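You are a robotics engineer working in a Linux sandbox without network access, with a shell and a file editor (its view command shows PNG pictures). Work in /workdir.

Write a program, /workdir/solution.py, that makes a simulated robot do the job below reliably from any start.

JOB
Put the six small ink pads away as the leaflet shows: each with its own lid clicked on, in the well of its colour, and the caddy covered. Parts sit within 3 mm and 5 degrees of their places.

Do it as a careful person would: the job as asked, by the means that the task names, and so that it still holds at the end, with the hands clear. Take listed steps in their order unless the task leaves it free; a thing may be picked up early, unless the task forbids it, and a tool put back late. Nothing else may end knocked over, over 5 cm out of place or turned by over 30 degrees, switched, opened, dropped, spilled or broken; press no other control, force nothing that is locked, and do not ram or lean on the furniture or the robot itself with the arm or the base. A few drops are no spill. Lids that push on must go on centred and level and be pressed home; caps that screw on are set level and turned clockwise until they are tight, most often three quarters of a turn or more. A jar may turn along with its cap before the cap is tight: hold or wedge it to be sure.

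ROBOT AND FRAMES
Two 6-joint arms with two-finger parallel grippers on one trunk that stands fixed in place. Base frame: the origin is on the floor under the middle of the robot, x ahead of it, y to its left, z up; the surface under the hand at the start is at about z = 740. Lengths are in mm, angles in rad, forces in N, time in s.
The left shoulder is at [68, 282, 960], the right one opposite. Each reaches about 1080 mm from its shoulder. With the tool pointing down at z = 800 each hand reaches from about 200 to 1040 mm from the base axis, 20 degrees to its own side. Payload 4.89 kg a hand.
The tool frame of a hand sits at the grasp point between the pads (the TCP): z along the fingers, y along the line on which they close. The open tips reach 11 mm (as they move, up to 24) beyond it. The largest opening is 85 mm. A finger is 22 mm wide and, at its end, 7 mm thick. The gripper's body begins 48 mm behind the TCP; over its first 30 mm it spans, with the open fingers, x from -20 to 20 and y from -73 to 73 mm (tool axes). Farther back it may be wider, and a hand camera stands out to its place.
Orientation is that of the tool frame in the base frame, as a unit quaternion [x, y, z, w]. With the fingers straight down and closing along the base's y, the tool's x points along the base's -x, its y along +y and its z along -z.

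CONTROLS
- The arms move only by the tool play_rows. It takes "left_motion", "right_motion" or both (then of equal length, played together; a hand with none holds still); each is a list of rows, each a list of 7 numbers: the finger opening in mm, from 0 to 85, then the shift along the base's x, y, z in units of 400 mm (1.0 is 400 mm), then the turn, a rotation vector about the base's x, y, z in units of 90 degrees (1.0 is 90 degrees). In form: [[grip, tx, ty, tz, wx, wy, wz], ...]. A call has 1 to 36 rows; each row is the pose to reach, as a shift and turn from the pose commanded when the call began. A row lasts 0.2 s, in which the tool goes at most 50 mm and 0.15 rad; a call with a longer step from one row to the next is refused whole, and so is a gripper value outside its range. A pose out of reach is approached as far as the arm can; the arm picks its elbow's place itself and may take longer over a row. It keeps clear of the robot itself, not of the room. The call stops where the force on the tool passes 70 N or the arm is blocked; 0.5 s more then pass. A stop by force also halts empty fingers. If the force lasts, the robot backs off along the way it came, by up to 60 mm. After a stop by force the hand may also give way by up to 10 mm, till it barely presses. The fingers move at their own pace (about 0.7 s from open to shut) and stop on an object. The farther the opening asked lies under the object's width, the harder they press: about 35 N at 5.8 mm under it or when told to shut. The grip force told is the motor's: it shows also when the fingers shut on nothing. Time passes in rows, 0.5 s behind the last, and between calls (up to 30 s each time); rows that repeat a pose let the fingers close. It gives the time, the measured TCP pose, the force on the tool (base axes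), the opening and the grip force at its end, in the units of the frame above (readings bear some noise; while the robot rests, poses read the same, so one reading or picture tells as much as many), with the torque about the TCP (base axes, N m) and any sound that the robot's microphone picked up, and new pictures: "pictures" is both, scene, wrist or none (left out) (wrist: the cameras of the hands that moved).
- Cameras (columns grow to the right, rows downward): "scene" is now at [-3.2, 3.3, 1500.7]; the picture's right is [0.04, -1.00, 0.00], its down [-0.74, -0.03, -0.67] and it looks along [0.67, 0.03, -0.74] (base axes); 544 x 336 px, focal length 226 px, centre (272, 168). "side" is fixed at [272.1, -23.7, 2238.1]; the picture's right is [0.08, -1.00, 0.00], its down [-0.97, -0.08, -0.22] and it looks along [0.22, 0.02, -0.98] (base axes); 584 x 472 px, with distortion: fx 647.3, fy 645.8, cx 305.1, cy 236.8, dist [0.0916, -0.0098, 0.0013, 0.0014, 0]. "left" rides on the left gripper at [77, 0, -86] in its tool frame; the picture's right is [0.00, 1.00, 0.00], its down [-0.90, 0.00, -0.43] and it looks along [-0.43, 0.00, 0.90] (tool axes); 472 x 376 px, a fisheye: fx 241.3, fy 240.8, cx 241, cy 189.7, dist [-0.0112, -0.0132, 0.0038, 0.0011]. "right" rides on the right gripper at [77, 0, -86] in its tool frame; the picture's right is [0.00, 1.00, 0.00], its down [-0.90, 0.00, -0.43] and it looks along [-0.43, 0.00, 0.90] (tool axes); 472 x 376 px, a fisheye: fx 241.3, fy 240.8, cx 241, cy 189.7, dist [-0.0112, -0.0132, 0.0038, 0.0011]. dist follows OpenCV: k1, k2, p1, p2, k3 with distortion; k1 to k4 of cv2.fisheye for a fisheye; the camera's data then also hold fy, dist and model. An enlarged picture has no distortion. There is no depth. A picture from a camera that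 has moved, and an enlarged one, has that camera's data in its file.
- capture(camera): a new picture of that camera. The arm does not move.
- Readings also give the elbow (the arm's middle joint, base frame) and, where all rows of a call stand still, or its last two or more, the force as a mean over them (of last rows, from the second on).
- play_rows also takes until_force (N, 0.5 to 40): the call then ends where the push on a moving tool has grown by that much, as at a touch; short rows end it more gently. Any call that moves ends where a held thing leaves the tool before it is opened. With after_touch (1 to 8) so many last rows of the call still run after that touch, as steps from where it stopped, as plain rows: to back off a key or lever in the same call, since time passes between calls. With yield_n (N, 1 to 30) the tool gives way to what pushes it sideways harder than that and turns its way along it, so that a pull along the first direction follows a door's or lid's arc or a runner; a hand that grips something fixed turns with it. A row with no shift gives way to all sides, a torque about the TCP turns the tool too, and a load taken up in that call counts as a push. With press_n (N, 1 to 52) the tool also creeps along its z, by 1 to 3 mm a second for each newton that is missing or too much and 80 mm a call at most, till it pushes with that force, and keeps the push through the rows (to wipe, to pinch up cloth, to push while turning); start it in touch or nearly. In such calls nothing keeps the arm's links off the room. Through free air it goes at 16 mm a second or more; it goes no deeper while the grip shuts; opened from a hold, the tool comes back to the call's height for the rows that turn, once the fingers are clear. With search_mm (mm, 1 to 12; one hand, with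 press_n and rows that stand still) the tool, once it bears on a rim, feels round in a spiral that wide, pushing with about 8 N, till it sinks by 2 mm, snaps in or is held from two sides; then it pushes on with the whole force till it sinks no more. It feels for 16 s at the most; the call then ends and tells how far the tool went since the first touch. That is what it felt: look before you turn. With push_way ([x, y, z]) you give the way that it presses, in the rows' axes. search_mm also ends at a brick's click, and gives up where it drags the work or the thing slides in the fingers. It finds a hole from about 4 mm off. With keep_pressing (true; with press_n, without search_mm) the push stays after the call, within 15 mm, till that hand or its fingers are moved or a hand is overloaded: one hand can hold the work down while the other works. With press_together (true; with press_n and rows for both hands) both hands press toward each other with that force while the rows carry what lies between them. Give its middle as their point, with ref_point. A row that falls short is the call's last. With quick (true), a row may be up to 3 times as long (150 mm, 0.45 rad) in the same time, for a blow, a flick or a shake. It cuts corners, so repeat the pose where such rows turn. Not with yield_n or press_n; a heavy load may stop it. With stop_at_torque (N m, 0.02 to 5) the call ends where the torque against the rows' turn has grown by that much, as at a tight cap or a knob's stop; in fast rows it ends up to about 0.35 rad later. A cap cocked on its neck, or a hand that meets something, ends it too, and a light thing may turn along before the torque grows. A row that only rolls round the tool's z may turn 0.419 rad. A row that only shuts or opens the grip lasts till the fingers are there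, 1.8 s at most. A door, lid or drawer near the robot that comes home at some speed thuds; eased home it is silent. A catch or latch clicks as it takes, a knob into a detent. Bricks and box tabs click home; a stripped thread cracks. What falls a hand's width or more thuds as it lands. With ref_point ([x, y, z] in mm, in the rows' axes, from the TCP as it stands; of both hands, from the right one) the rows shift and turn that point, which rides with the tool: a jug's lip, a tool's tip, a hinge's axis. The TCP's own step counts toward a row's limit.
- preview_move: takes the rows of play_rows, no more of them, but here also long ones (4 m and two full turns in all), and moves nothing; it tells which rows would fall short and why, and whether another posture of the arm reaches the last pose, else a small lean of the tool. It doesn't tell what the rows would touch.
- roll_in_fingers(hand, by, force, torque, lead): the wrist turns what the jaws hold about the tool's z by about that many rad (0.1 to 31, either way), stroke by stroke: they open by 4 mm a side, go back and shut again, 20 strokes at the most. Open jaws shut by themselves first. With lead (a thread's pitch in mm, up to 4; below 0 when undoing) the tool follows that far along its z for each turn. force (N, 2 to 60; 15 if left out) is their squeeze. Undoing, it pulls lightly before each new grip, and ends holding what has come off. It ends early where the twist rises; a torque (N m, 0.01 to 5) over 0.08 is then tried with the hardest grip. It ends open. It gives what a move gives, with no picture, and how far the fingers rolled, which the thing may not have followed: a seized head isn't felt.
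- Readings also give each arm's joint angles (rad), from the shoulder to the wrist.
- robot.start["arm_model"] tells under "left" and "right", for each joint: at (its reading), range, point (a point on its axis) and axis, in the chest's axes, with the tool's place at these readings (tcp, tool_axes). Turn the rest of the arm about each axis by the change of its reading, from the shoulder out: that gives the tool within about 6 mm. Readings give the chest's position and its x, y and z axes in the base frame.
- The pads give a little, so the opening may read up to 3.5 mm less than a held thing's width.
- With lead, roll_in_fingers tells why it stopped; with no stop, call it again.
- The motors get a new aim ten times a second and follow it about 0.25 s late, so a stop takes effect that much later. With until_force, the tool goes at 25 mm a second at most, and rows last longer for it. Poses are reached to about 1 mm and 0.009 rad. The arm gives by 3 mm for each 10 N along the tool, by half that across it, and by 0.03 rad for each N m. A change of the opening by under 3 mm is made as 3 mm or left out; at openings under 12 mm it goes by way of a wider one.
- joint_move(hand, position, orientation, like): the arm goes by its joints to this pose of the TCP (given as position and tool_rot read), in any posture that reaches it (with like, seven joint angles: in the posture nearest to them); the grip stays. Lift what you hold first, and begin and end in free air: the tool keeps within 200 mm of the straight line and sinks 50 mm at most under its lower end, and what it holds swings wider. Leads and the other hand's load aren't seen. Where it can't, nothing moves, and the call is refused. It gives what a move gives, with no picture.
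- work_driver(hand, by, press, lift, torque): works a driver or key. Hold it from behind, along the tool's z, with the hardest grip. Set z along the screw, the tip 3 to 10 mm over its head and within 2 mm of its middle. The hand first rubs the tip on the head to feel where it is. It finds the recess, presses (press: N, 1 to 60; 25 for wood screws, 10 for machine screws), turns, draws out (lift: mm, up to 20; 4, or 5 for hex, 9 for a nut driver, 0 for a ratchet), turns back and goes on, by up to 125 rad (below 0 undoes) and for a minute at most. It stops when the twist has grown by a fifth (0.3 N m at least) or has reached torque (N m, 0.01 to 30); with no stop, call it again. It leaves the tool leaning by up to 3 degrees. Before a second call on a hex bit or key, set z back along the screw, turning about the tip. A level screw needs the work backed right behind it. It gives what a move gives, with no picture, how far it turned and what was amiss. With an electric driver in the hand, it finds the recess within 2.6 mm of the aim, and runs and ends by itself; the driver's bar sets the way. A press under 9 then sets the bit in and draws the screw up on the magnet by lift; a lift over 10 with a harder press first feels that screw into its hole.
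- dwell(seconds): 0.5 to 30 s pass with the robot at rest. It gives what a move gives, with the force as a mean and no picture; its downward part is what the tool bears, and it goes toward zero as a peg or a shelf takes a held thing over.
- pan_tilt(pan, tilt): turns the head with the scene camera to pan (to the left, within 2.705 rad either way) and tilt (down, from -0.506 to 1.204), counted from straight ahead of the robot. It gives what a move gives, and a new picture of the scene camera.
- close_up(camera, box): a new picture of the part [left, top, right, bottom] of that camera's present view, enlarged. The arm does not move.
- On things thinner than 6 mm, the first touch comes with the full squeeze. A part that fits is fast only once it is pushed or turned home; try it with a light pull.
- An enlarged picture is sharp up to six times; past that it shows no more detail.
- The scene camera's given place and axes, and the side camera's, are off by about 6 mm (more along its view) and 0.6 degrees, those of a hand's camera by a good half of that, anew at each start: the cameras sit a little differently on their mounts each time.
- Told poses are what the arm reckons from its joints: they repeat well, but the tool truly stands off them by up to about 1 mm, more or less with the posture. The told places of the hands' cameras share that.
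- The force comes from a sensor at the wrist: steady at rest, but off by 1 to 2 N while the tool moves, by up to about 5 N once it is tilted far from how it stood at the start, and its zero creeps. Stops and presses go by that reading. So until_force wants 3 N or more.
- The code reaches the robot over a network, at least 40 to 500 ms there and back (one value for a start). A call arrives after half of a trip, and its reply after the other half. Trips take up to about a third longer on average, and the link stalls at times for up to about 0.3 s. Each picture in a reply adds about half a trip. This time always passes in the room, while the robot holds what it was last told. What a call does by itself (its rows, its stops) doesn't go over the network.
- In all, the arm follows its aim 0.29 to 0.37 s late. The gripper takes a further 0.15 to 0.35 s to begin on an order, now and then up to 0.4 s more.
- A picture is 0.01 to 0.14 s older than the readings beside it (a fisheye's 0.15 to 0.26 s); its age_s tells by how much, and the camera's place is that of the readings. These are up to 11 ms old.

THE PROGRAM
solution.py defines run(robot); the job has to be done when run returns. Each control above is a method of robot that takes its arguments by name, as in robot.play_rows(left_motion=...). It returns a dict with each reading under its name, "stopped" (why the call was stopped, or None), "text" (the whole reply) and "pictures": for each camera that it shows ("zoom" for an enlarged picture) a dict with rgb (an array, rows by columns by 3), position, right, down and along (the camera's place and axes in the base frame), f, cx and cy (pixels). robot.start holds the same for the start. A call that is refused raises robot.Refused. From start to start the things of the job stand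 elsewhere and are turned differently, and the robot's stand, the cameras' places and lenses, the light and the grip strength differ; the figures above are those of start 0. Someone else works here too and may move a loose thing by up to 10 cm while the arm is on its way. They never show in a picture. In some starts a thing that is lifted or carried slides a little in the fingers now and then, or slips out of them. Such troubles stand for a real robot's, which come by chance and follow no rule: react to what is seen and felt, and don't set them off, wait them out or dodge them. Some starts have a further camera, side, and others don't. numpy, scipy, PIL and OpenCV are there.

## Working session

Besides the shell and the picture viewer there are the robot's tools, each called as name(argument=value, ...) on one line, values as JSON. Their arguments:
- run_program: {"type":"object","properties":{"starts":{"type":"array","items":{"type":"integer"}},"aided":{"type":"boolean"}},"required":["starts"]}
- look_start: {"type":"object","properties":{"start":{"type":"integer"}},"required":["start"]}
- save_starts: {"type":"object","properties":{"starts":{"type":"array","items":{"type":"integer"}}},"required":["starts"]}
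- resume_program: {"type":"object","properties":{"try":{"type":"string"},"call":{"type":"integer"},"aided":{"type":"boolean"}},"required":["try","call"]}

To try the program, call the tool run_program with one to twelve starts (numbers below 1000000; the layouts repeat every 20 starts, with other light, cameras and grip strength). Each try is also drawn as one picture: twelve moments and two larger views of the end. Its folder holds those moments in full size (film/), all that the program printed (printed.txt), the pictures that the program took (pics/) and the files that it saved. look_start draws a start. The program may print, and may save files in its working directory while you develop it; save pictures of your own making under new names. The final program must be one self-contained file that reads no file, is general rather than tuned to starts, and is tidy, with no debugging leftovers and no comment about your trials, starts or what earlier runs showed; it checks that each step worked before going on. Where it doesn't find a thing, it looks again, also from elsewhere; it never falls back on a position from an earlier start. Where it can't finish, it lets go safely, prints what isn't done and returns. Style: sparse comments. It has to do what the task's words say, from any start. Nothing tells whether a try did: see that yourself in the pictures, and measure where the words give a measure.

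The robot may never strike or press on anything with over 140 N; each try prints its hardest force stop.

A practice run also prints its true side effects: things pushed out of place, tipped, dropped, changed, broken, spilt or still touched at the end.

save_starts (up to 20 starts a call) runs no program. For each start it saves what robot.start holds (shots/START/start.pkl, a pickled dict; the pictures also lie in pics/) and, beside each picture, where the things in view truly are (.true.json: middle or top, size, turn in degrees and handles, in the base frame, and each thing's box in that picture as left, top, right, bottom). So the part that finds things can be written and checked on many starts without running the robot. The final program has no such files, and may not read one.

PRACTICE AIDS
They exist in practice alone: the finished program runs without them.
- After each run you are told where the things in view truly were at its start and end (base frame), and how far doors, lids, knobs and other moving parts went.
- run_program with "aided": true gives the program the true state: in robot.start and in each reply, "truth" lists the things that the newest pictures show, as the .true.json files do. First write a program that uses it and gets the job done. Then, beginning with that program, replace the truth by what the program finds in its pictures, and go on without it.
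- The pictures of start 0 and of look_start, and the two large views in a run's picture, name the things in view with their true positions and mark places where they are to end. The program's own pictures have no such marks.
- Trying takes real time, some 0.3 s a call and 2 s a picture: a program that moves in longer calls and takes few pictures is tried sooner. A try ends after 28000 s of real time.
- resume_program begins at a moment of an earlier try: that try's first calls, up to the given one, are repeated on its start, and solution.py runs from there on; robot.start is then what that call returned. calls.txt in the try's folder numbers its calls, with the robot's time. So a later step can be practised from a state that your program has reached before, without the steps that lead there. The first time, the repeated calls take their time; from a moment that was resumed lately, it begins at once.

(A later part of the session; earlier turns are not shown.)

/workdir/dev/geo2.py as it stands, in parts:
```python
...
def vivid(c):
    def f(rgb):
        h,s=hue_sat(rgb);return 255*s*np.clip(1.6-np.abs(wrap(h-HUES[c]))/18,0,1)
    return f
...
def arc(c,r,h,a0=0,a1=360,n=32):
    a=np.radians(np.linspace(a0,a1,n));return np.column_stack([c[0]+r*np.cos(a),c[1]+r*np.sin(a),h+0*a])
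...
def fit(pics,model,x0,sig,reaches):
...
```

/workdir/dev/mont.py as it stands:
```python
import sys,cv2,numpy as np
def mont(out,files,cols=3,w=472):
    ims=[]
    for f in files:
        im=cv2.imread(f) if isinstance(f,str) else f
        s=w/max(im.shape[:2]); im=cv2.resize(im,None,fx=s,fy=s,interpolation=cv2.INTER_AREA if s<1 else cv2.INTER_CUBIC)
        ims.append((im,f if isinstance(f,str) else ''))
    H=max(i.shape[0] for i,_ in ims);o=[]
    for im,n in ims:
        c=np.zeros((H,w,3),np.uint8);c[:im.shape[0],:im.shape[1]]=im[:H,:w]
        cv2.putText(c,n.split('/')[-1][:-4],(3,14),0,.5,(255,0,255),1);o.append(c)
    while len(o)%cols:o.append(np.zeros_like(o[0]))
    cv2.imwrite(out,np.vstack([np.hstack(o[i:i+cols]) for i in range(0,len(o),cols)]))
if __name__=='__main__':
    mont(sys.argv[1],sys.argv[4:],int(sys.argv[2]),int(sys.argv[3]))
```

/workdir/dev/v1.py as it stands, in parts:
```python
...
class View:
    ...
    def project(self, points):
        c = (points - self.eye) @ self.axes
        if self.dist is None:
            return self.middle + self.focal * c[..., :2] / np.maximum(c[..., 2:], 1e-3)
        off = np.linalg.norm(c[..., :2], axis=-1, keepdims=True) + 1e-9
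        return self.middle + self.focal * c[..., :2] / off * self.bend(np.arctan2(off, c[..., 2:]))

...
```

View /tmp/m.png

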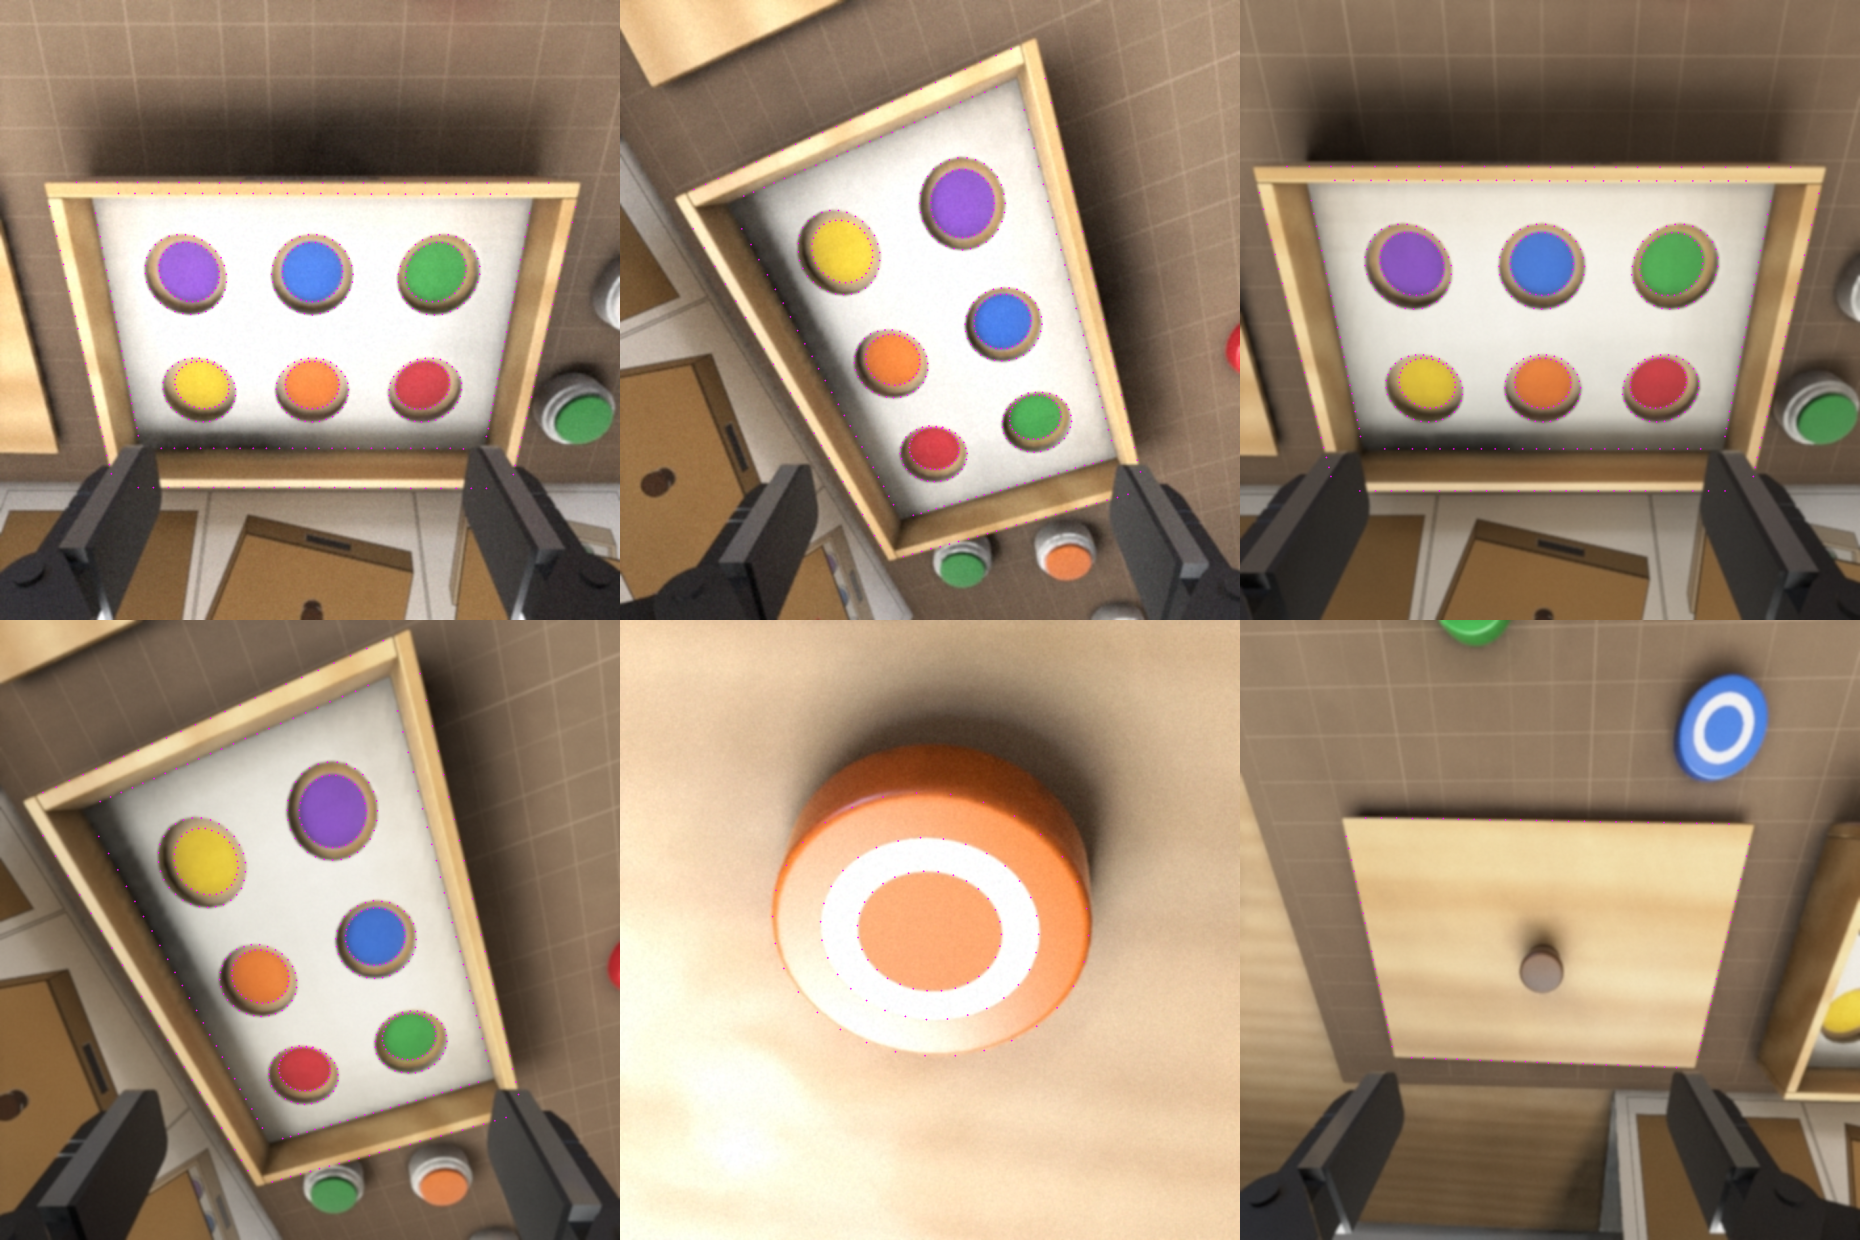

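```bash
cd /workdir
cat > /tmp/t.py <<'EOF'
import sys;sys.path.insert(0,'dev')
from geo2 import *
ml,mr=np.load('/tmp/mounts.npy')
def pad(x,i,v):
    c=x[:2];rf,ht,hn=x[2:]
    return [(arc(c,rf,ht,-80,80),vivid('purple')),(arc(c,rf,hn,110,250),vivid('purple'))]
x,ims=fit([L('pad_top','003'),L('pad_side','003'),L('a1','003')],pad,[*ml,537.6,56,15.3,763,759.5],np.array([.1]*6+[9]*5),(10,6,4,3,2));print(x)
v=View(L('pad_side','003'),ml);im=cv2.resize(v.rgb[:,:,::-1],None,fx=2,fy=2)
for r,h in ((20,740),(20,755),(17.8,755),(17.8,759),):
    for u in v.project(arc(x[6:8],r,h,80,280)): cv2.circle(im,(int(u[0]*2+1),int(u[1]*2+1)),1,(0,255,0),-1)
v=View(L('k3','003'),mr);im2=cv2.resize(v.rgb[:,:,::-1],None,fx=2,fy=2)
for r,h in ((10,758),(10,770),(12,774),(12,779),(11,780)):
    for u in v.project(arc([817.8,-314.7],r,h,80,280)): cv2.circle(im2,(int(u[0]*2+1),int(u[1]*2+1)),1,(0,255,0),-1)
for xx,h in ((739,758),(739,753),(746,748)):
    for u in v.project(np.linspace([xx,-330,h],[xx,-300,h],20)): cv2.circle(im2,(int(u[0]*2+1),int(u[1]*2+1)),1,(0,0,255),-1)
mont('/tmp/m.png',[ims[0],im,im2],3,620)
EOF
python3 /tmp/t.py
cat > dev/lib1.py <<'EOF'
import numpy as np, cv2, pickle
from scipy.spatial.transform import Rotation as Rot
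np.set_printoptions(precision=2,suppress=True,linewidth=200)
DOWN=Rot.from_quat([0,1,0,0])
def ori(yaw=0,pitch=0,roll=0):
    return Rot.from_euler('z',yaw,degrees=True)*Rot.from_euler('y',-pitch,degrees=True)*Rot.from_euler('x',roll,degrees=True)*DOWN
class A:
    def __init__(s,robot,h):
        s.r=robot;s.h=h;s.upd(robot.start);s.g=85;s.cR=s.R
    def upd(s,r):
        s.last=r;s.p=np.array(r[s.h+'_position']);s.R=Rot.from_quat(r[s.h+'_tool_rot']);s.F=np.array(r[s.h+'_force']);s.o=r[s.h+'_opening']
    def go(s,p=None,R=None,g=None,step=40,hold=0,tag='',rel=None,**kw):
        p=s.p if p is None else np.array(p,float)
        if rel is not None:p=s.p+rel
        if g is not None:s.g=g
        d=p-s.p;w=(R*s.R.inv()).as_rotvec() if R is not None else np.zeros(3)
        if R is not None:s.cR=R
        n=max(1,int(np.ceil(max(np.linalg.norm(d)/step,np.linalg.norm(w)/0.14))))
        rows=[[s.g,*(d*min(k,n)/n/400),*(w*min(k,n)/n/(np.pi/2))] for k in range(1,n+1+hold)]
        r=s.r.play_rows(**{s.h+'_motion':[[float(x) for x in q] for q in rows]},**kw)
        s.upd(r)
        if tag:
            print(tag,'t',r['time_s'],'p',s.p,'err',s.p-p,'rot',((s.R*s.cR.inv()).as_rotvec()*1000).round(),'F',s.F,'o',s.o,'ff',r[s.h+'_finger_force'])
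            ex=[l[:150] for l in r['text'].split('\n') if not l.startswith(('left','right','chest','head','time_s','truth'))]
            if ex:print('     ',ex,[k for k in r if not k.startswith(('left_','right_','chest','head','time_s','truth','pic','text','stopped'))])
        return r
    def pix(s,P):
        t=s.R.inv().apply(np.array(P)-s.p)-[77,0,-86]
        c=np.array([t[1],-.9031*t[0]-.4294*t[2],-.4294*t[0]+.9031*t[2]])
        rr=np.hypot(c[0],c[1]);th=np.arctan2(rr,c[2]);td=th*(1-.0112*th**2-.0132*th**4+.0038*th**6)
        return 241+241.3*td*c[0]/rr,189.7+240.8*td*c[1]/rr,np.linalg.norm(c)
    def zoom(s,name,P,rad):
        u,v,d=s.pix(P);h=max(39,241*rad/d)
        r=s.r.close_up(camera=s.h,box=[max(0,int(u-h)),max(0,int(v-h)),min(472,int(u+h)),min(376,int(v+h))])
        sv(name,r['pictures']['zoom'],s)
def sv(n,p,a=None):
    cv2.imwrite(n+'.png',p['rgb'][:,:,::-1])
    q=dict(p)
    if a: q['tcp']=a.p;q['quat']=a.R.as_quat();q['opening']=a.o
    pickle.dump(q,open(n+'.pkl','wb'))
EOF
cat dev/lib1.py > solution.py; cat >> solution.py <<'EOF'
def run(robot):
    L=A(robot,'left');R=A(robot,'right')
    R.go([450,-520,1020])
    PIT=15
    def tcp(base,h,O):
        # contact point: 4 mm toward the camera from the finger's middle, at the tip
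        return np.add(base,[0,0,h])-O.apply([4,0,22.4])
    def job(n,src,h,dst,lid):
        O=ori(0,PIT);g=tcp(src,h,O)
        L.go(g+[0,0,70],O,g=56,hold=2,tag='hover');L.zoom(n+'a',np.add(src,[0,0,12]),45)
        L.go(g+[0,0,10],O,tag='pre');L.go(g,step=5,until_force=4,tag='down')
        L.go(g=30,tag='shut');L.zoom(n+'b',np.add(src,[0,0,12]),45)
        L.go(rel=[0,0,65],tag='lift')
        t=tcp(dst,h,O)
        L.go(t+[0,0,50],O,hold=2,tag='over');L.zoom(n+'c',np.add(dst,[0,0,28]),55)
        L.go(t+[0,0,12],O,hold=1,tag='pre');L.go(t+[0,0,10],O,hold=1,tag='pre2')
        L.go(t+[0,0,-4],step=2,until_force=4,tag='touch')
        if lid:
            L.go(hold=5,press_n=15,push_way=[0,0,-1],tag='press15')
            L.go(hold=8,press_n=30,push_way=[0,0,-1],tag='press30')
            L.go(hold=8,press_n=45,push_way=[0,0,-1],tag='press45')
            L.zoom(n+'p',np.add(dst,[0,0,10]),45)
        L.go(g=47,tag='open');L.go(rel=[0,0,55],hold=1,tag='up');L.zoom(n+'d',np.add(dst,[0,0,10]),45)
    job('pad',[797,121,748],9.5,[853,-50,754],0)
    job('lid',[465.6,141.9,740],3.5,[853,-50,769],1)
    L.go(g=0);O=ori(0,PIT);t=np.array([853,-50,781])-O.apply([11,0,23.8])
    L.go(t+[0,0,10],O);L.go(t+[0,0,-4],step=2,until_force=4,tag='toptouch')
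    L.go(hold=12,press_n=50,push_way=[0,0,-1],tag='press50');L.go(rel=[0,0,20],tag='up')
    L.go(t+[0,0,-4],step=2,until_force=4,tag='toptouch');L.go(rel=[0,0,60],g=60,hold=2);L.zoom('lide',[853,-50,775],45)
EOF
```

```text
med 0.23964654609295827
[ -0.    -1.12  -7.3    2.68  -2.43  -1.73 537.73  55.43  15.1  762.33 759.27]
```

View /tmp/m.png

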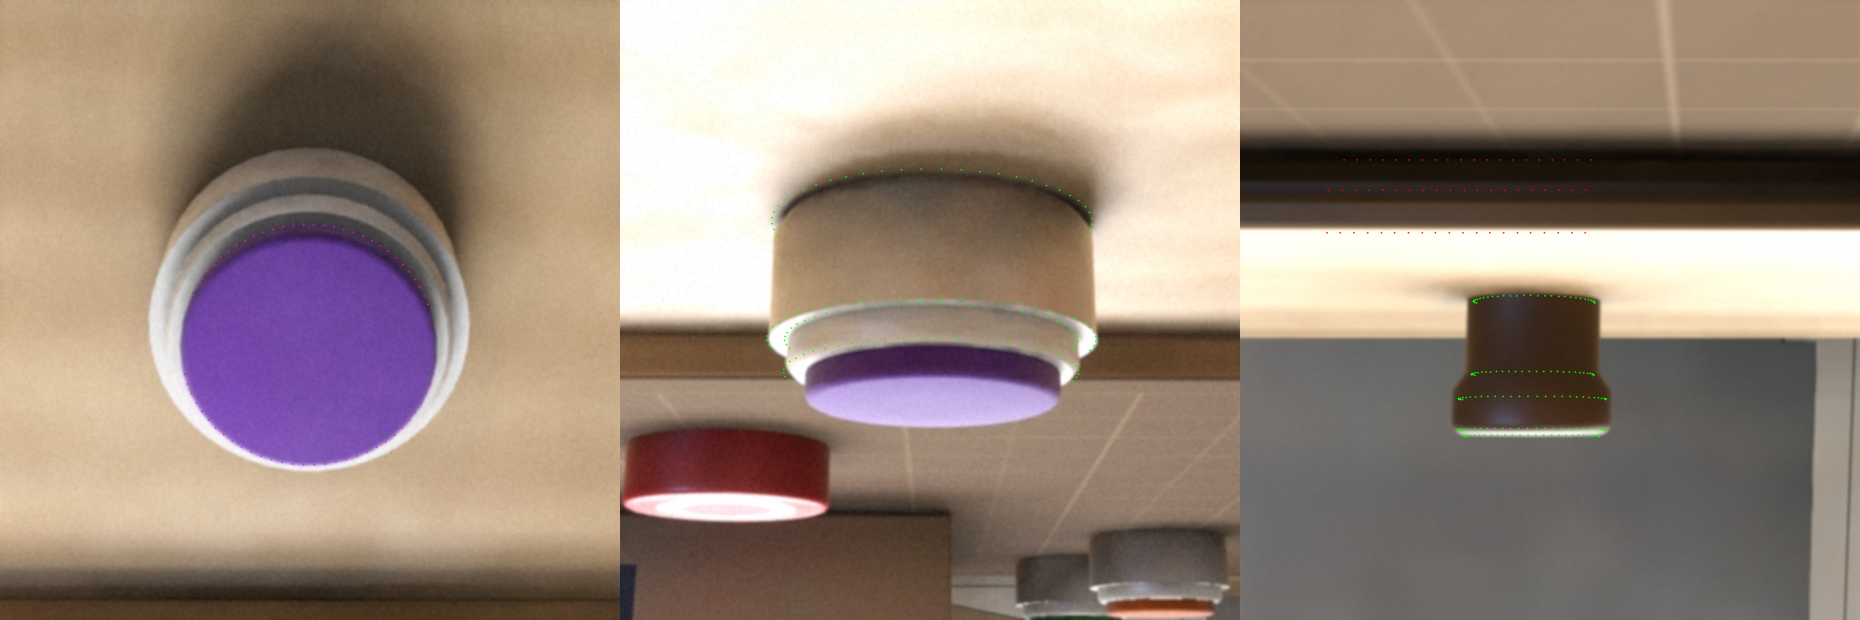

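run_program(starts=[0], aided=true)

```text
start 0: the program ran to its end; ended at 65 s after 43 calls; force stops 0; side effects: none; picture: runs/005_start0/film.png
truly, at the start (base frame, mm): ink caddy middle [820.0, -50.0, 768.0], turned -90.0 degrees; small ink pad middle [805.0, 342.0, 759.0], turned -120.0 degrees; small ink pad middle [797.0, 121.0, 759.0], turned -155.0 degrees; small ink pad middle [874.0, 376.0, 759.0], turned 149.0 degrees; small ink pad middle [867.0, 103.0, 759.0], turned -71.0 degrees; small ink pad middle [778.0, 216.0, 759.0], turned 7.0 degrees; small ink pad middle [538.0, 56.0, 751.0], turned 30.0 degrees; caddy cover middle [818.0, -315.0, 764.0], turned 89.0 degrees; small ink lid middle [651.0, 15.0, 754.0], turned -43.0 degrees; small ink lid middle [466.0, 142.0, 746.0], turned -11.0 degrees; small ink lid middle [567.0, -232.0, 746.0], turned -39.0 degrees; small ink lid middle [646.0, -345.0, 754.0], turned 163.0 degrees; small ink lid middle [701.0, -229.0, 754.0], turned 1.0 degrees; small ink lid middle [581.0, -154.0, 752.0], turned -164.0 degrees; brown project board middle [760.0, -50.0, 744.0], turned -90.0 degrees
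truly, at the end (base frame, mm): ink caddy middle [820.0, -50.0, 768.0], turned -90.0 degrees; small ink pad middle [805.0, 342.0, 759.0], turned -120.0 degrees; small ink pad middle [854.0, -50.0, 765.0], turned -153.0 degrees; small ink pad middle [874.0, 376.0, 759.0], turned 149.0 degrees; small ink pad middle [867.0, 103.0, 759.0], turned -72.0 degrees; small ink pad middle [778.0, 216.0, 759.0], turned 7.0 degrees; small ink pad middle [538.0, 56.0, 751.0], turned 30.0 degrees; caddy cover middle [818.0, -315.0, 764.0], turned 89.0 degrees; small ink lid middle [651.0, 15.0, 754.0], turned -43.0 degrees; small ink lid middle [854.0, -50.0, 775.0], turned -10.0 degrees; small ink lid middle [567.0, -232.0, 746.0], turned -39.0 degrees; small ink lid middle [646.0, -345.0, 754.0], turned 163.0 degrees; small ink lid middle [701.0, -229.0, 754.0], turned 1.0 degrees; small ink lid middle [581.0, -154.0, 752.0], turned -164.0 degrees; brown project board middle [760.0, -50.0, 744.0], turned -90.0 degrees; ink caddy leaflet middle [1026.0, -50.0, 873.0], turned -90.0 degrees
-0.4   0.23] rot [3. 1. 8.] F [0.1 0.6 0.4] o 56.3 ff 0.0
down t 28.4 p [464.  141.4 766.7] err [ 0.33 -0.5   0.53] rot [1. 1. 8.] F [0.  0.3 0. ] o 56.3 ff 0.0
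shut t 30.0 p [464.  141.2 765.8] err [ 0.  -0.2 -0.9] rot [1. 1. 8.] F [-0.1 -0.2  0.3] o 40.0 ff 29.3
lift t 31.5 p [463.7 141.3 831.5] err [-0.3  0.1  0.7] rot [3. 3. 8.] F [ 0.2  0.  -0.6] o 40.0 ff 29.4
over t 35.0 p [851.2 -49.5 844.7] err [ 0.13  0.5  -0.47] rot [-3. -1. -6.] F [-0.1  0.2 -0.5] o 40.0 ff 29.8
pre t 36.5 p [851.  -50.1 807.2] err [-0.07 -0.1   0.03] rot [-3.  1.  4.] F [0.2 0.7 0. ] o 40.0 ff 30.0
pre2 t 37.7 p [851.  -50.3 805.3] err [-0.07 -0.3   0.13] rot [-3.  3.  4.] F [0.2 0.8 0. ] o 40.0 ff 29.7
touch t 40.0 p [851.3 -49.7 796.2] err [0.23 0.3  5.03] rot [-3.  3.  4.] F [0.3 0.1 1.2] o 40.0 ff 29.3
      ["stopped in row 8 (left hand): the force on the tool changed by as much as was asked; the commanded pose now lies on the row's line, as far along as th"] ["left joints allow a turn about the tool's z of"]
press15 t 42.0 p [851.6 -50.1 794.8] err [ 0.3 -0.4 -1.4] rot [ 4. -7.  3.] F [-1.5  0.3 14.3] o 40.0 ff 29.8
      ['heard: snap'] ["left joints allow a turn about the tool's z of", 'heard']
press30 t 44.7 p [852.9 -50.2 787.5] err [ 1.3 -0.1 -7.3] rot [  2. -15.   2.] F [-3.6  2.1 29.1] o 40.0 ff 29.3
press45 t 47.3 p [853.  -50.4 785.7] err [ 0.1 -0.2 -1.8] rot [ -0. -17.   2.] F [-4.5  3.9 43.4] o 39.7 ff 29.9
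open t 49.9 p [853.  -50.3 785.8] err [0.  0.1 0.1] rot [ -0. -15.   2.] F [0.3 0.3 0.2] o 46.7 ff 0.0
up t 51.3 p [851.3 -49.4 813.7] err [ -1.7   0.9 -27.1] rot [6. 1. 1.] F [ 0.1  0.6 -0.4] o 46.7 ff 0.0
toptouch t 56.7 p [857.8 -50.1 807.1] err [ 0.33 -0.1   4.26] rot [-2. -1.  2.] F [0.4 0.4 1.3] o 0.0 ff 24.8
      ["stopped in row 8 (left hand): the force on the tool changed by as much as was asked; the commanded pose now lies on the row's line, as far along as th"] ["left joints allow a turn about the tool's z of"]
press50 t 60.1 p [857.7 -50.3 806.2] err [-0.1 -0.2 -0.9] rot [ -4. -11.   1.] F [-10.8   7.9  49.9] o 0.0 ff 25.5
up t 61.1 p [857.9 -50.3 806.5] err [  0.2   0.  -19.7] rot [-4. -3.  1.] F [-2.8  2.8 18.5] o 0.0 ff 25.0
toptouch t 62.5 p [858.7 -50.6 807.1] err [ 1.23 -0.6   4.26] rot [0. 1. 0.] F [-1.5  1.8  3.8] o 0.0 ff 24.8
      ["stopped in row 2 (left hand): the force on the tool changed by as much as was asked; the commanded pose now lies on the row's line, as far along as th"] ["left joints allow a turn about the tool's z of"]
```

```bash
cd /workdir/runs/005_start0; head -14 printed.txt | cut -c1-150; python3 ../../dev/mont.py /tmp/m.png 5 380 pad?.png lid?.png
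```

```text
hover t 5.8 p [794.5 120.7 849.9] err [-0.57 -0.3  -0.27] rot [-1. -1.  4.] F [-0.2  0.6  0.3] o 56.3 ff 0.0
pre t 7.3 p [795.7 121.7 789.7] err [ 0.63  0.7  -0.47] rot [-1.  1. -4.] F [0.  0.1 0.1] o 56.3 ff 0.1
down t 8.5 p [794.9 120.4 781.1] err [-0.17 -0.6   0.93] rot [-1.  1. -4.] F [0.3 0.4 0.5] o 56.3 ff 0.0
shut t 10.1 p [795.  120.4 781.2] err [0.1 0.  0.1] rot [-1.  1. -4.] F [0.4 0.3 0.4] o 39.7 ff 28.4
lift t 11.6 p [795.  120.5 845.7] err [ 0.   0.1 -0.5] rot [-1.  1. -4.] F [ 0.1 -0.2 -0.9] o 39.7 ff 28.4
over t 13.8 p [850.7 -49.8 836.5] err [-0.37  0.2   0.33] rot [ 4. -3. -1.] F [-0.2  0.2 -0.2] o 39.7 ff 28.3
pre t 15.3 p [851.8 -49.3 798.3] err [0.73 0.7  0.13] rot [-4.  3. -1.] F [ 0.1 -0.1  0.1] o 39.7 ff 28.7
pre2 t 16.5 p [850.6 -50.7 796.3] err [-0.47 -0.7   0.13] rot [-2. -3. -0.] F [ 0.1  0.5 -0.1] o 39.7 ff 28.5
touch t 18.9 p [850.6 -50.7 787.2] err [-0.47 -0.7   5.03] rot [-2. -3. -0.] F [0.  0.2 0.4] o 39.7 ff 28.3
      ["stopped in row 8 (left hand): the force on the tool changed by as much as was asked; the commanded pose now lies on the row's line, as far alo
open t 20.3 p [850.6 -50.8 787.2] err [ 0.  -0.1  0. ] rot [-2. -3. -0.] F [-0.1  0.2 -0.1] o 47.6 ff 0.0
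up t 21.7 p [851.  -50.7 841.8] err [ 0.4  0.1 -0.4] rot [-2. -3. -0.] F [ 0.   0.4 -0.9] o 47.6 ff 0.1
hover t 25.4 p [463.3 142.8 836.4] err [-0.37  0.9   0.23] rot [ 2. -1. -2.] F [ 0.1  0.4 -0.5] o 56.3 ff 0.0
pre t 26.9 p [463.8 141.5 776.4] err [ 0.13 -0.4   0.23] rot [3. 1. 8.] F [0.1 0.6 0.4] o 56.3 ff 0.0
```

View /tmp/m.png

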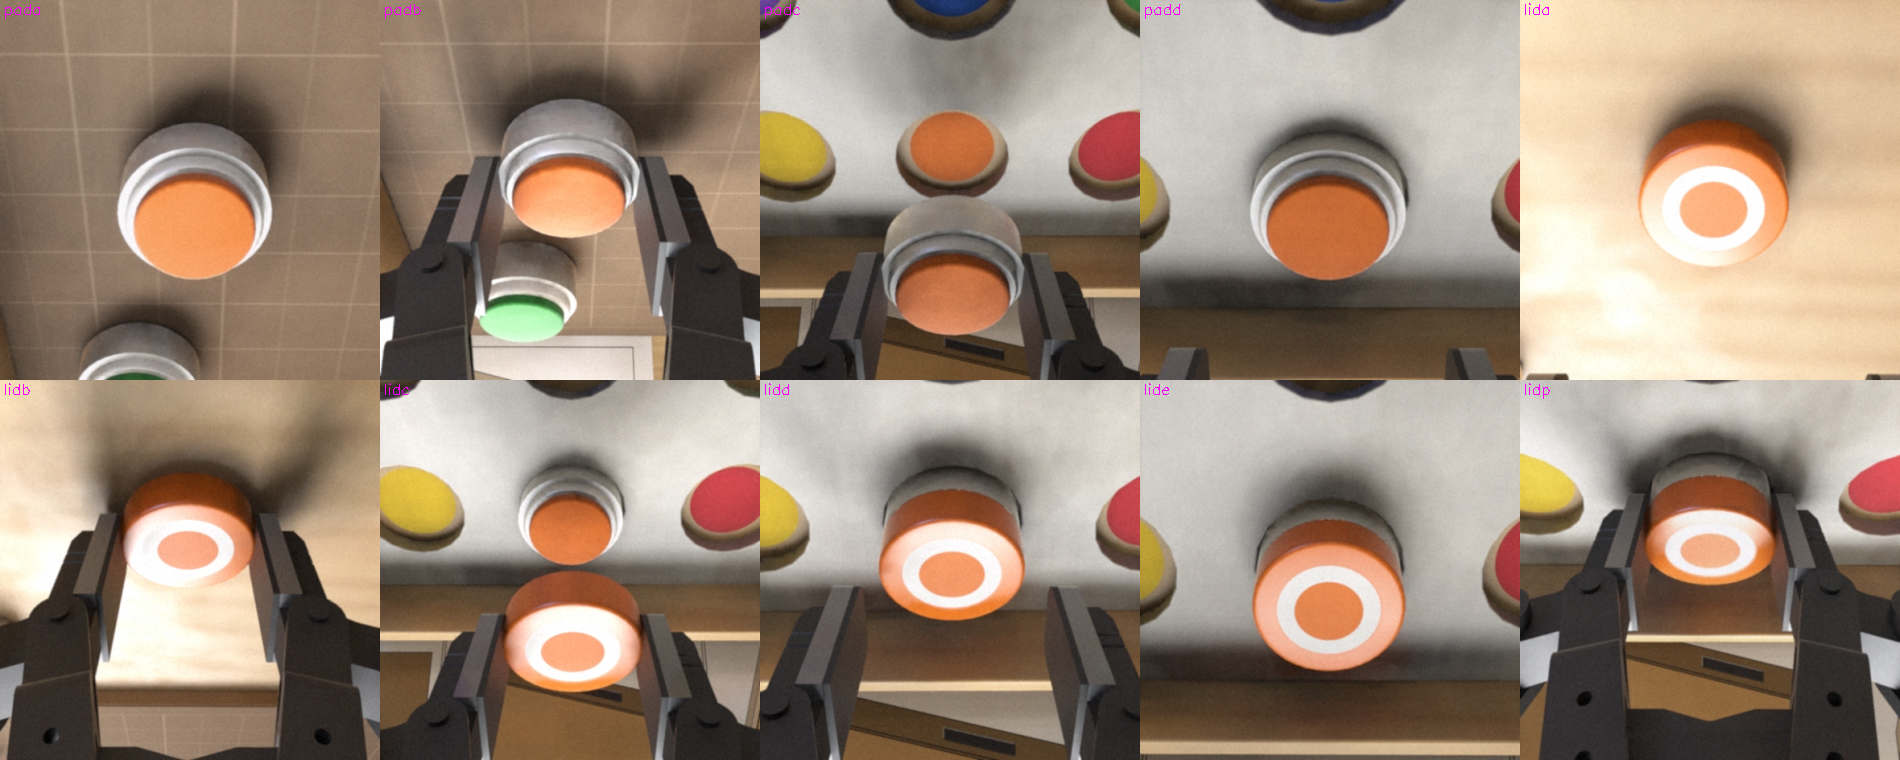

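```bash
cd /workdir
cat dev/lib1.py > solution.py; cat >> solution.py <<'EOF'
def run(robot):
    L=A(robot,'left');O=ori(0,15)
    rng=np.random.default_rng(0)
    cp=L.p.copy();cR=L.R
    def go(p,R=O,step=40,hold=0,**kw):
        nonlocal cp,cR
        d=np.array(p)-cp;w=(R*cR.inv()).as_rotvec()
        n=max(1,int(np.ceil(max(np.linalg.norm(d)/step,np.linalg.norm(w)/0.14))))
        r=robot.play_rows(left_motion=[[0.,*map(float,d*min(k,n)/n/400),*map(float,w*min(k,n)/n/(np.pi/2))] for k in range(1,n+1+hold)],**kw)
        L.upd(r);cp=np.array(p,float);cR=R
        return ' '.join(f'{x:5.1f}' for x in L.p-cp)+f' {(L.R*R.inv()).as_rotvec()[2]*1000:3.0f} |'
    for i in range(8):
        T=np.array([820,0,880])+rng.uniform(-30,30,3)
        s=go(T+[-100,150*(-1)**i,50])
        s=go(T+[0,0,50],hold=2)+go(T+[0,0,12])+go(T+[0,0,12],hold=2)+go(T+[0,0,8],step=2)+go(T+[0,0,4],step=2,until_force=4)+go(T+[.5,.5,4])+go(T+[1,1,4])+go(T+[.5,.5,4])+go(T+[.5,.5,0],step=2)
        print(s)
    L.g=0
    L.go([700,0,850],O);L.go([700,0,785],O)
    def full(r): print([l[:170] for l in r['text'].split('\n') if l.startswith(('left_pos','left_force')) or not l.startswith(('left_','right','chest','head','truth','left joints'))])
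    full(L.go(rel=[0,0,-20],step=2,until_force=20))
    full(L.go(rel=[0,0,-14],step=2,until_force=40))
    full(L.go(rel=[0,0,10]))
    full(L.go(rel=[0,0,-14],step=2,until_force=4))
    full(L.go(hold=10,press_n=40,push_way=[0,0,-1]))
    full(L.go(rel=[0,0,20]))
    full(L.go(hold=3))
    full(L.go(rel=[0,0,20]))
EOF
```

```text
(no output)
```

run_program(starts=[0], aided=true)

```text
start 0: the program ran to its end; ended at 126 s after 90 calls; force stops 0; side effects: none; picture: runs/006_start0/film.png
truly, at the start (base frame, mm): ink caddy middle [820.0, -50.0, 768.0], turned -90.0 degrees; small ink pad middle [805.0, 342.0, 759.0], turned -120.0 degrees; small ink pad middle [797.0, 121.0, 759.0], turned -155.0 degrees; small ink pad middle [874.0, 376.0, 759.0], turned 149.0 degrees; small ink pad middle [867.0, 103.0, 759.0], turned -71.0 degrees; small ink pad middle [778.0, 216.0, 759.0], turned 7.0 degrees; small ink pad middle [538.0, 56.0, 751.0], turned 30.0 degrees; caddy cover middle [818.0, -315.0, 764.0], turned 89.0 degrees; small ink lid middle [651.0, 15.0, 754.0], turned -43.0 degrees; small ink lid middle [466.0, 142.0, 746.0], turned -11.0 degrees; small ink lid middle [567.0, -232.0, 746.0], turned -39.0 degrees; small ink lid middle [646.0, -345.0, 754.0], turned 163.0 degrees; small ink lid middle [701.0, -229.0, 754.0], turned 1.0 degrees; small ink lid middle [581.0, -154.0, 752.0], turned -164.0 degrees; brown project board middle [760.0, -50.0, 744.0], turned -90.0 degrees
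truly, at the end (base frame, mm): ink caddy middle [820.0, -50.0, 768.0], turned -90.0 degrees; small ink pad middle [805.0, 342.0, 759.0], turned -120.0 degrees; small ink pad middle [797.0, 121.0, 759.0], turned -155.0 degrees; small ink pad middle [874.0, 376.0, 759.0], turned 149.0 degrees; small ink pad middle [867.0, 103.0, 759.0], turned -72.0 degrees; small ink pad middle [778.0, 216.0, 759.0], turned 7.0 degrees; small ink pad middle [538.0, 56.0, 751.0], turned 30.0 degrees; caddy cover middle [818.0, -315.0, 764.0], turned 89.0 degrees; small ink lid middle [651.0, 15.0, 754.0], turned -43.0 degrees; small ink lid middle [466.0, 142.0, 746.0], turned -11.0 degrees; small ink lid middle [567.0, -232.0, 746.0], turned -39.0 degrees; small ink lid middle [646.0, -345.0, 754.0], turned 163.0 degrees; small ink lid middle [701.0, -229.0, 754.0], turned 1.0 degrees; small ink lid middle [581.0, -154.0, 752.0], turned -164.0 degrees; brown project board middle [760.0, -50.0, 744.0], turned -90.0 degrees; ink caddy leaflet middle [1026.0, -50.0, 873.0], turned -90.0 degrees
   4 | -0.1  -0.2   0.1   4 | -0.1  -0.1   0.3   4 | -0.2  -0.2  -0.5   4 |  0.1   0.4  -0.4   4 | -0.5  -0.3  -0.2   4 | -0.0   0.2  -0.2   4 | -0.2   0.2   0.1   4 |
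 -0.4   0.4  -0.3   4 | -0.2   0.2   0.2   4 | -0.1   0.2  -0.1   4 | -0.2   0.3   0.0   4 | -0.1   0.3   0.5   4 | -0.6  -0.2   0.4   4 | -0.2   0.6   0.6   4 |  0.2   1.0   0.4   4 |  0.4  -0.2   0.3   4 |
 -0.2  -0.1   0.1   4 |  0.3  -0.2   0.2   4 | -0.1   0.6   0.3   4 | -0.3   0.8   0.1   4 | -0.2   0.5   0.4   4 |  0.1   0.0   0.5   4 | -0.4  -0.5   0.6   4 |  0.1   0.0   0.6   4 |  0.4   0.0   0.3   4 |
 -0.3   0.3  -0.4   4 |  0.3  -0.1   0.7   4 |  0.3   0.2   0.3   4 |  0.2   0.3   0.5   4 |  0.3   0.2   0.0   4 | -0.2  -0.3   0.1   4 |  0.2   0.3   0.1   4 | -0.2   0.0   0.3   4 | -0.2  -0.3   0.3   4 |
  0.6  -0.0   0.5   4 | -0.3   0.1  -0.1   4 | -0.3   0.2  -0.3   4 | -0.2  -0.2   0.1   4 | -0.1  -0.1   0.0   4 |  0.5   0.6  -0.1   4 | -0.2  -0.1   0.1   4 |  0.3   0.4   0.1   4 |  0.1   0.2   0.1   4 |
  0.1   0.7   0.0   4 | -0.2   0.4  -0.4   4 | -0.1   0.4  -0.3   4 | -0.2   0.4  -0.1   4 | -0.3   0.2   0.2   4 | -0.0  -0.2   0.1   4 | -0.2   0.3   0.2   4 | -0.0   0.0   0.1   4 | -0.0  -0.1   0.4   4 |
 -0.4  -0.2  -0.3   4 |  0.1  -0.4   0.0   4 | -0.1  -0.3   0.0   4 |  0.0   0.1   0.0   4 |  0.0  -0.3   0.3   4 | -0.8   0.5   0.3   4 | -0.3   0.0   0.3   4 |  0.2   0.5   0.3   4 |  0.1   0.3   0.0   4 |
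  0.2   0.5   0.1   4 | -0.3   0.3  -0.2   4 | -0.4   0.4  -0.4   4 | -0.4   0.3  -0.1   4 | -0.3   0.2  -0.0   4 |  0.3  -0.1  -0.1   4 | -0.3   0.4  -0.1   4 |  0.2   0.9  -0.2   4 |  0.1   0.2  -0.2   4 |
['time_s: 114.6', 'left_position: [699.6, 0.2, 773.8]', 'left_force: [-3.5, 2.9, 17.9]']
['time_s: 116.8', 'left_position: [699.6, 0.2, 773.6]', 'left_force: [-9.9, 7.1, 44.9]']
['time_s: 117.8', 'left_position: [699.7, 0.1, 773.7]', 'left_force: [-5.5, 4.0, 25.7]']
['time_s: 119.1', 'left_position: [700.1, -0.0, 773.9]', 'left_force: [-0.1, -0.1, 2.5]', "stopped in row 3 (left hand): the force on the tool changed by as much as was asked; the commanded pose now lies on the row's line, as far along as the tool got"]
['time_s: 122.1', 'left_position: [700.0, -0.0, 773.6]', 'left_force: [-9.0, 6.1, 41.1]']
['time_s: 123.1', 'left_position: [700.1, -0.0, 773.8]', 'left_force: [0.2, -0.1, 2.7]']
['time_s: 124.8', 'left_position: [700.1, -0.0, 773.8]', 'left_force: [0.2, 0.0, 2.9]']
['time_s: 125.8', 'left_position: [699.9, 0.1, 793.1]', 'left_force: [0.4, 0.4, -0.4]']
```

```bash
cd /workdir; head -9 runs/006_start0/printed.txt
```

```text
 -0.5   0.0   0.0   4 | -0.1  -0.2   0.1   4 | -0.1  -0.2   0.1   4 | -0.1  -0.1   0.3   4 | -0.2  -0.2  -0.5   4 |  0.1   0.4  -0.4   4 | -0.5  -0.3  -0.2   4 | -0.0   0.2  -0.2   4 | -0.2   0.2   0.1   4 |
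 -0.4   0.4  -0.3   4 | -0.2   0.2   0.2   4 | -0.1   0.2  -0.1   4 | -0.2   0.3   0.0   4 | -0.1   0.3   0.5   4 | -0.6  -0.2   0.4   4 | -0.2   0.6   0.6   4 |  0.2   1.0   0.4   4 |  0.4  -0.2   0.3   4 |
 -0.2  -0.1   0.1   4 |  0.3  -0.2   0.2   4 | -0.1   0.6   0.3   4 | -0.3   0.8   0.1   4 | -0.2   0.5   0.4   4 |  0.1   0.0   0.5   4 | -0.4  -0.5   0.6   4 |  0.1   0.0   0.6   4 |  0.4   0.0   0.3   4 |
 -0.3   0.3  -0.4   4 |  0.3  -0.1   0.7   4 |  0.3   0.2   0.3   4 |  0.2   0.3   0.5   4 |  0.3   0.2   0.0   4 | -0.2  -0.3   0.1   4 |  0.2   0.3   0.1   4 | -0.2   0.0   0.3   4 | -0.2  -0.3   0.3   4 |
  0.6  -0.0   0.5   4 | -0.3   0.1  -0.1   4 | -0.3   0.2  -0.3   4 | -0.2  -0.2   0.1   4 | -0.1  -0.1   0.0   4 |  0.5   0.6  -0.1   4 | -0.2  -0.1   0.1   4 |  0.3   0.4   0.1   4 |  0.1   0.2   0.1   4 |
  0.1   0.7   0.0   4 | -0.2   0.4  -0.4   4 | -0.1   0.4  -0.3   4 | -0.2   0.4  -0.1   4 | -0.3   0.2   0.2   4 | -0.0  -0.2   0.1   4 | -0.2   0.3   0.2   4 | -0.0   0.0   0.1   4 | -0.0  -0.1   0.4   4 |
 -0.4  -0.2  -0.3   4 |  0.1  -0.4   0.0   4 | -0.1  -0.3   0.0   4 |  0.0   0.1   0.0   4 |  0.0  -0.3   0.3   4 | -0.8   0.5   0.3   4 | -0.3   0.0   0.3   4 |  0.2   0.5   0.3   4 |  0.1   0.3   0.0   4 |
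  0.2   0.5   0.1   4 | -0.3   0.3  -0.2   4 | -0.4   0.4  -0.4   4 | -0.4   0.3  -0.1   4 | -0.3   0.2  -0.0   4 |  0.3  -0.1  -0.1   4 | -0.3   0.4  -0.1   4 |  0.2   0.9  -0.2   4 |  0.1   0.2  -0.2   4 |
['time_s: 114.6', 'left_position: [699.6, 0.2, 773.8]', 'left_force: [-3.5, 2.9, 17.9]']
```

```bash
cd /workdir
python3 - <<'EOF'
s=open('/workdir/dev/lib1.py').read()
s=s.replace("s.g=85;s.cR=s.R","s.g=85;s.cR=s.R;s.aim=s.p.copy()")
s=s.replace("p=s.p if p is None","p=s.aim if p is None").replace("p=s.p+rel","p=s.aim+rel").replace("d=p-s.p;","d=p-s.aim;")
s=s.replace("        s.upd(r)\n        if tag","        s.upd(r)\n        e=s.p-p;s.aim=p+e*np.where(abs(e)>1.5,1,.2)\n        if abs(s.F[2])>4:s.aim[2]=s.p[2]-s.F[2]/1.8\n        if tag")
s=s.replace("ex=[l[:150]","ex=[l[:200].replace(\"the force on the tool changed by as much as was asked; the commanded pose now lies on the row's line, as far along as the tool got\",'F')").replace("print('     ',ex,[k for k in r if not k.startswith(('left_','right_','chest','head','time_s','truth','pic','text','stopped'))])","print('     ',ex,r.get('heard'))")
open('/workdir/dev/lib1.py','w').write(s)
EOF
cat dev/lib1.py > solution.py; cat >> solution.py <<'EOF'
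def run(robot):
    L=A(robot,'left');R=A(robot,'right')
    R.go([450,-520,1020])
    O=ori(0,15)
    def tcp(base,h): return np.add(base,[0,0,h])-O.apply([4,0,22.4])
    def get(src,h,dst):
        g=tcp(src,h)
        L.go(g+[0,0,70],O,g=56);L.go(g+[0,0,10]);L.go(g,step=5,until_force=4);L.go(g=30,tag='shut');L.go(rel=[0,0,65])
        t=tcp(dst,h);L.go(t+[0,0,50],O);L.go(t+[0,0,12]);return t
    def probe(t,offs):
        for o in offs:
            L.go(t+[*o,12]);L.go(t+[*o,-5],step=2,until_force=4);print(o,(L.p-t).round(1),L.F,L.last.get('heard'));L.go(rel=[0,0,8])
    t=get([797,121,748],10,[853,-50,754])
    probe(t,[(0,0),(0,.6),(0,1.2),(0,1.8),(0,2.5),(0,-.6),(0,-1.2),(0,-1.8),(1.2,0),(1.8,0),(-1.2,0),(-1.8,0)])
    L.go(t+[0,2.5,12]);L.go(t+[0,2.5,-5],step=2,until_force=4,tag='touch')
    L.go(hold=3,press_n=8,search_mm=4,push_way=[0,0,-1],tag='search')
    L.go(g=47,tag='open');L.go(rel=[0,0,55],hold=1,tag='up')
    t=get([465.6,141.9,740],3.5,[853,-50,769])
    probe(t,[(0,3.5),(0,2.5),(0,1.8),(0,1.2),(0,0),(0,-1.2),(0,-1.8),(1.8,0),(-1.8,0)])
    L.go(t+[0,1.5,12]);L.go(t+[0,1.5,-5],step=2,until_force=4,tag='touch')
    for k in range(6): L.go(rel=[0,0,-2],tag='push')
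    L.go(t,tag='relax');L.go(g=47,tag='open');L.go(rel=[0,0,55],hold=1,tag='up');L.zoom('lid',[853,-50,775],45)
EOF
```

```text
(no output)
```

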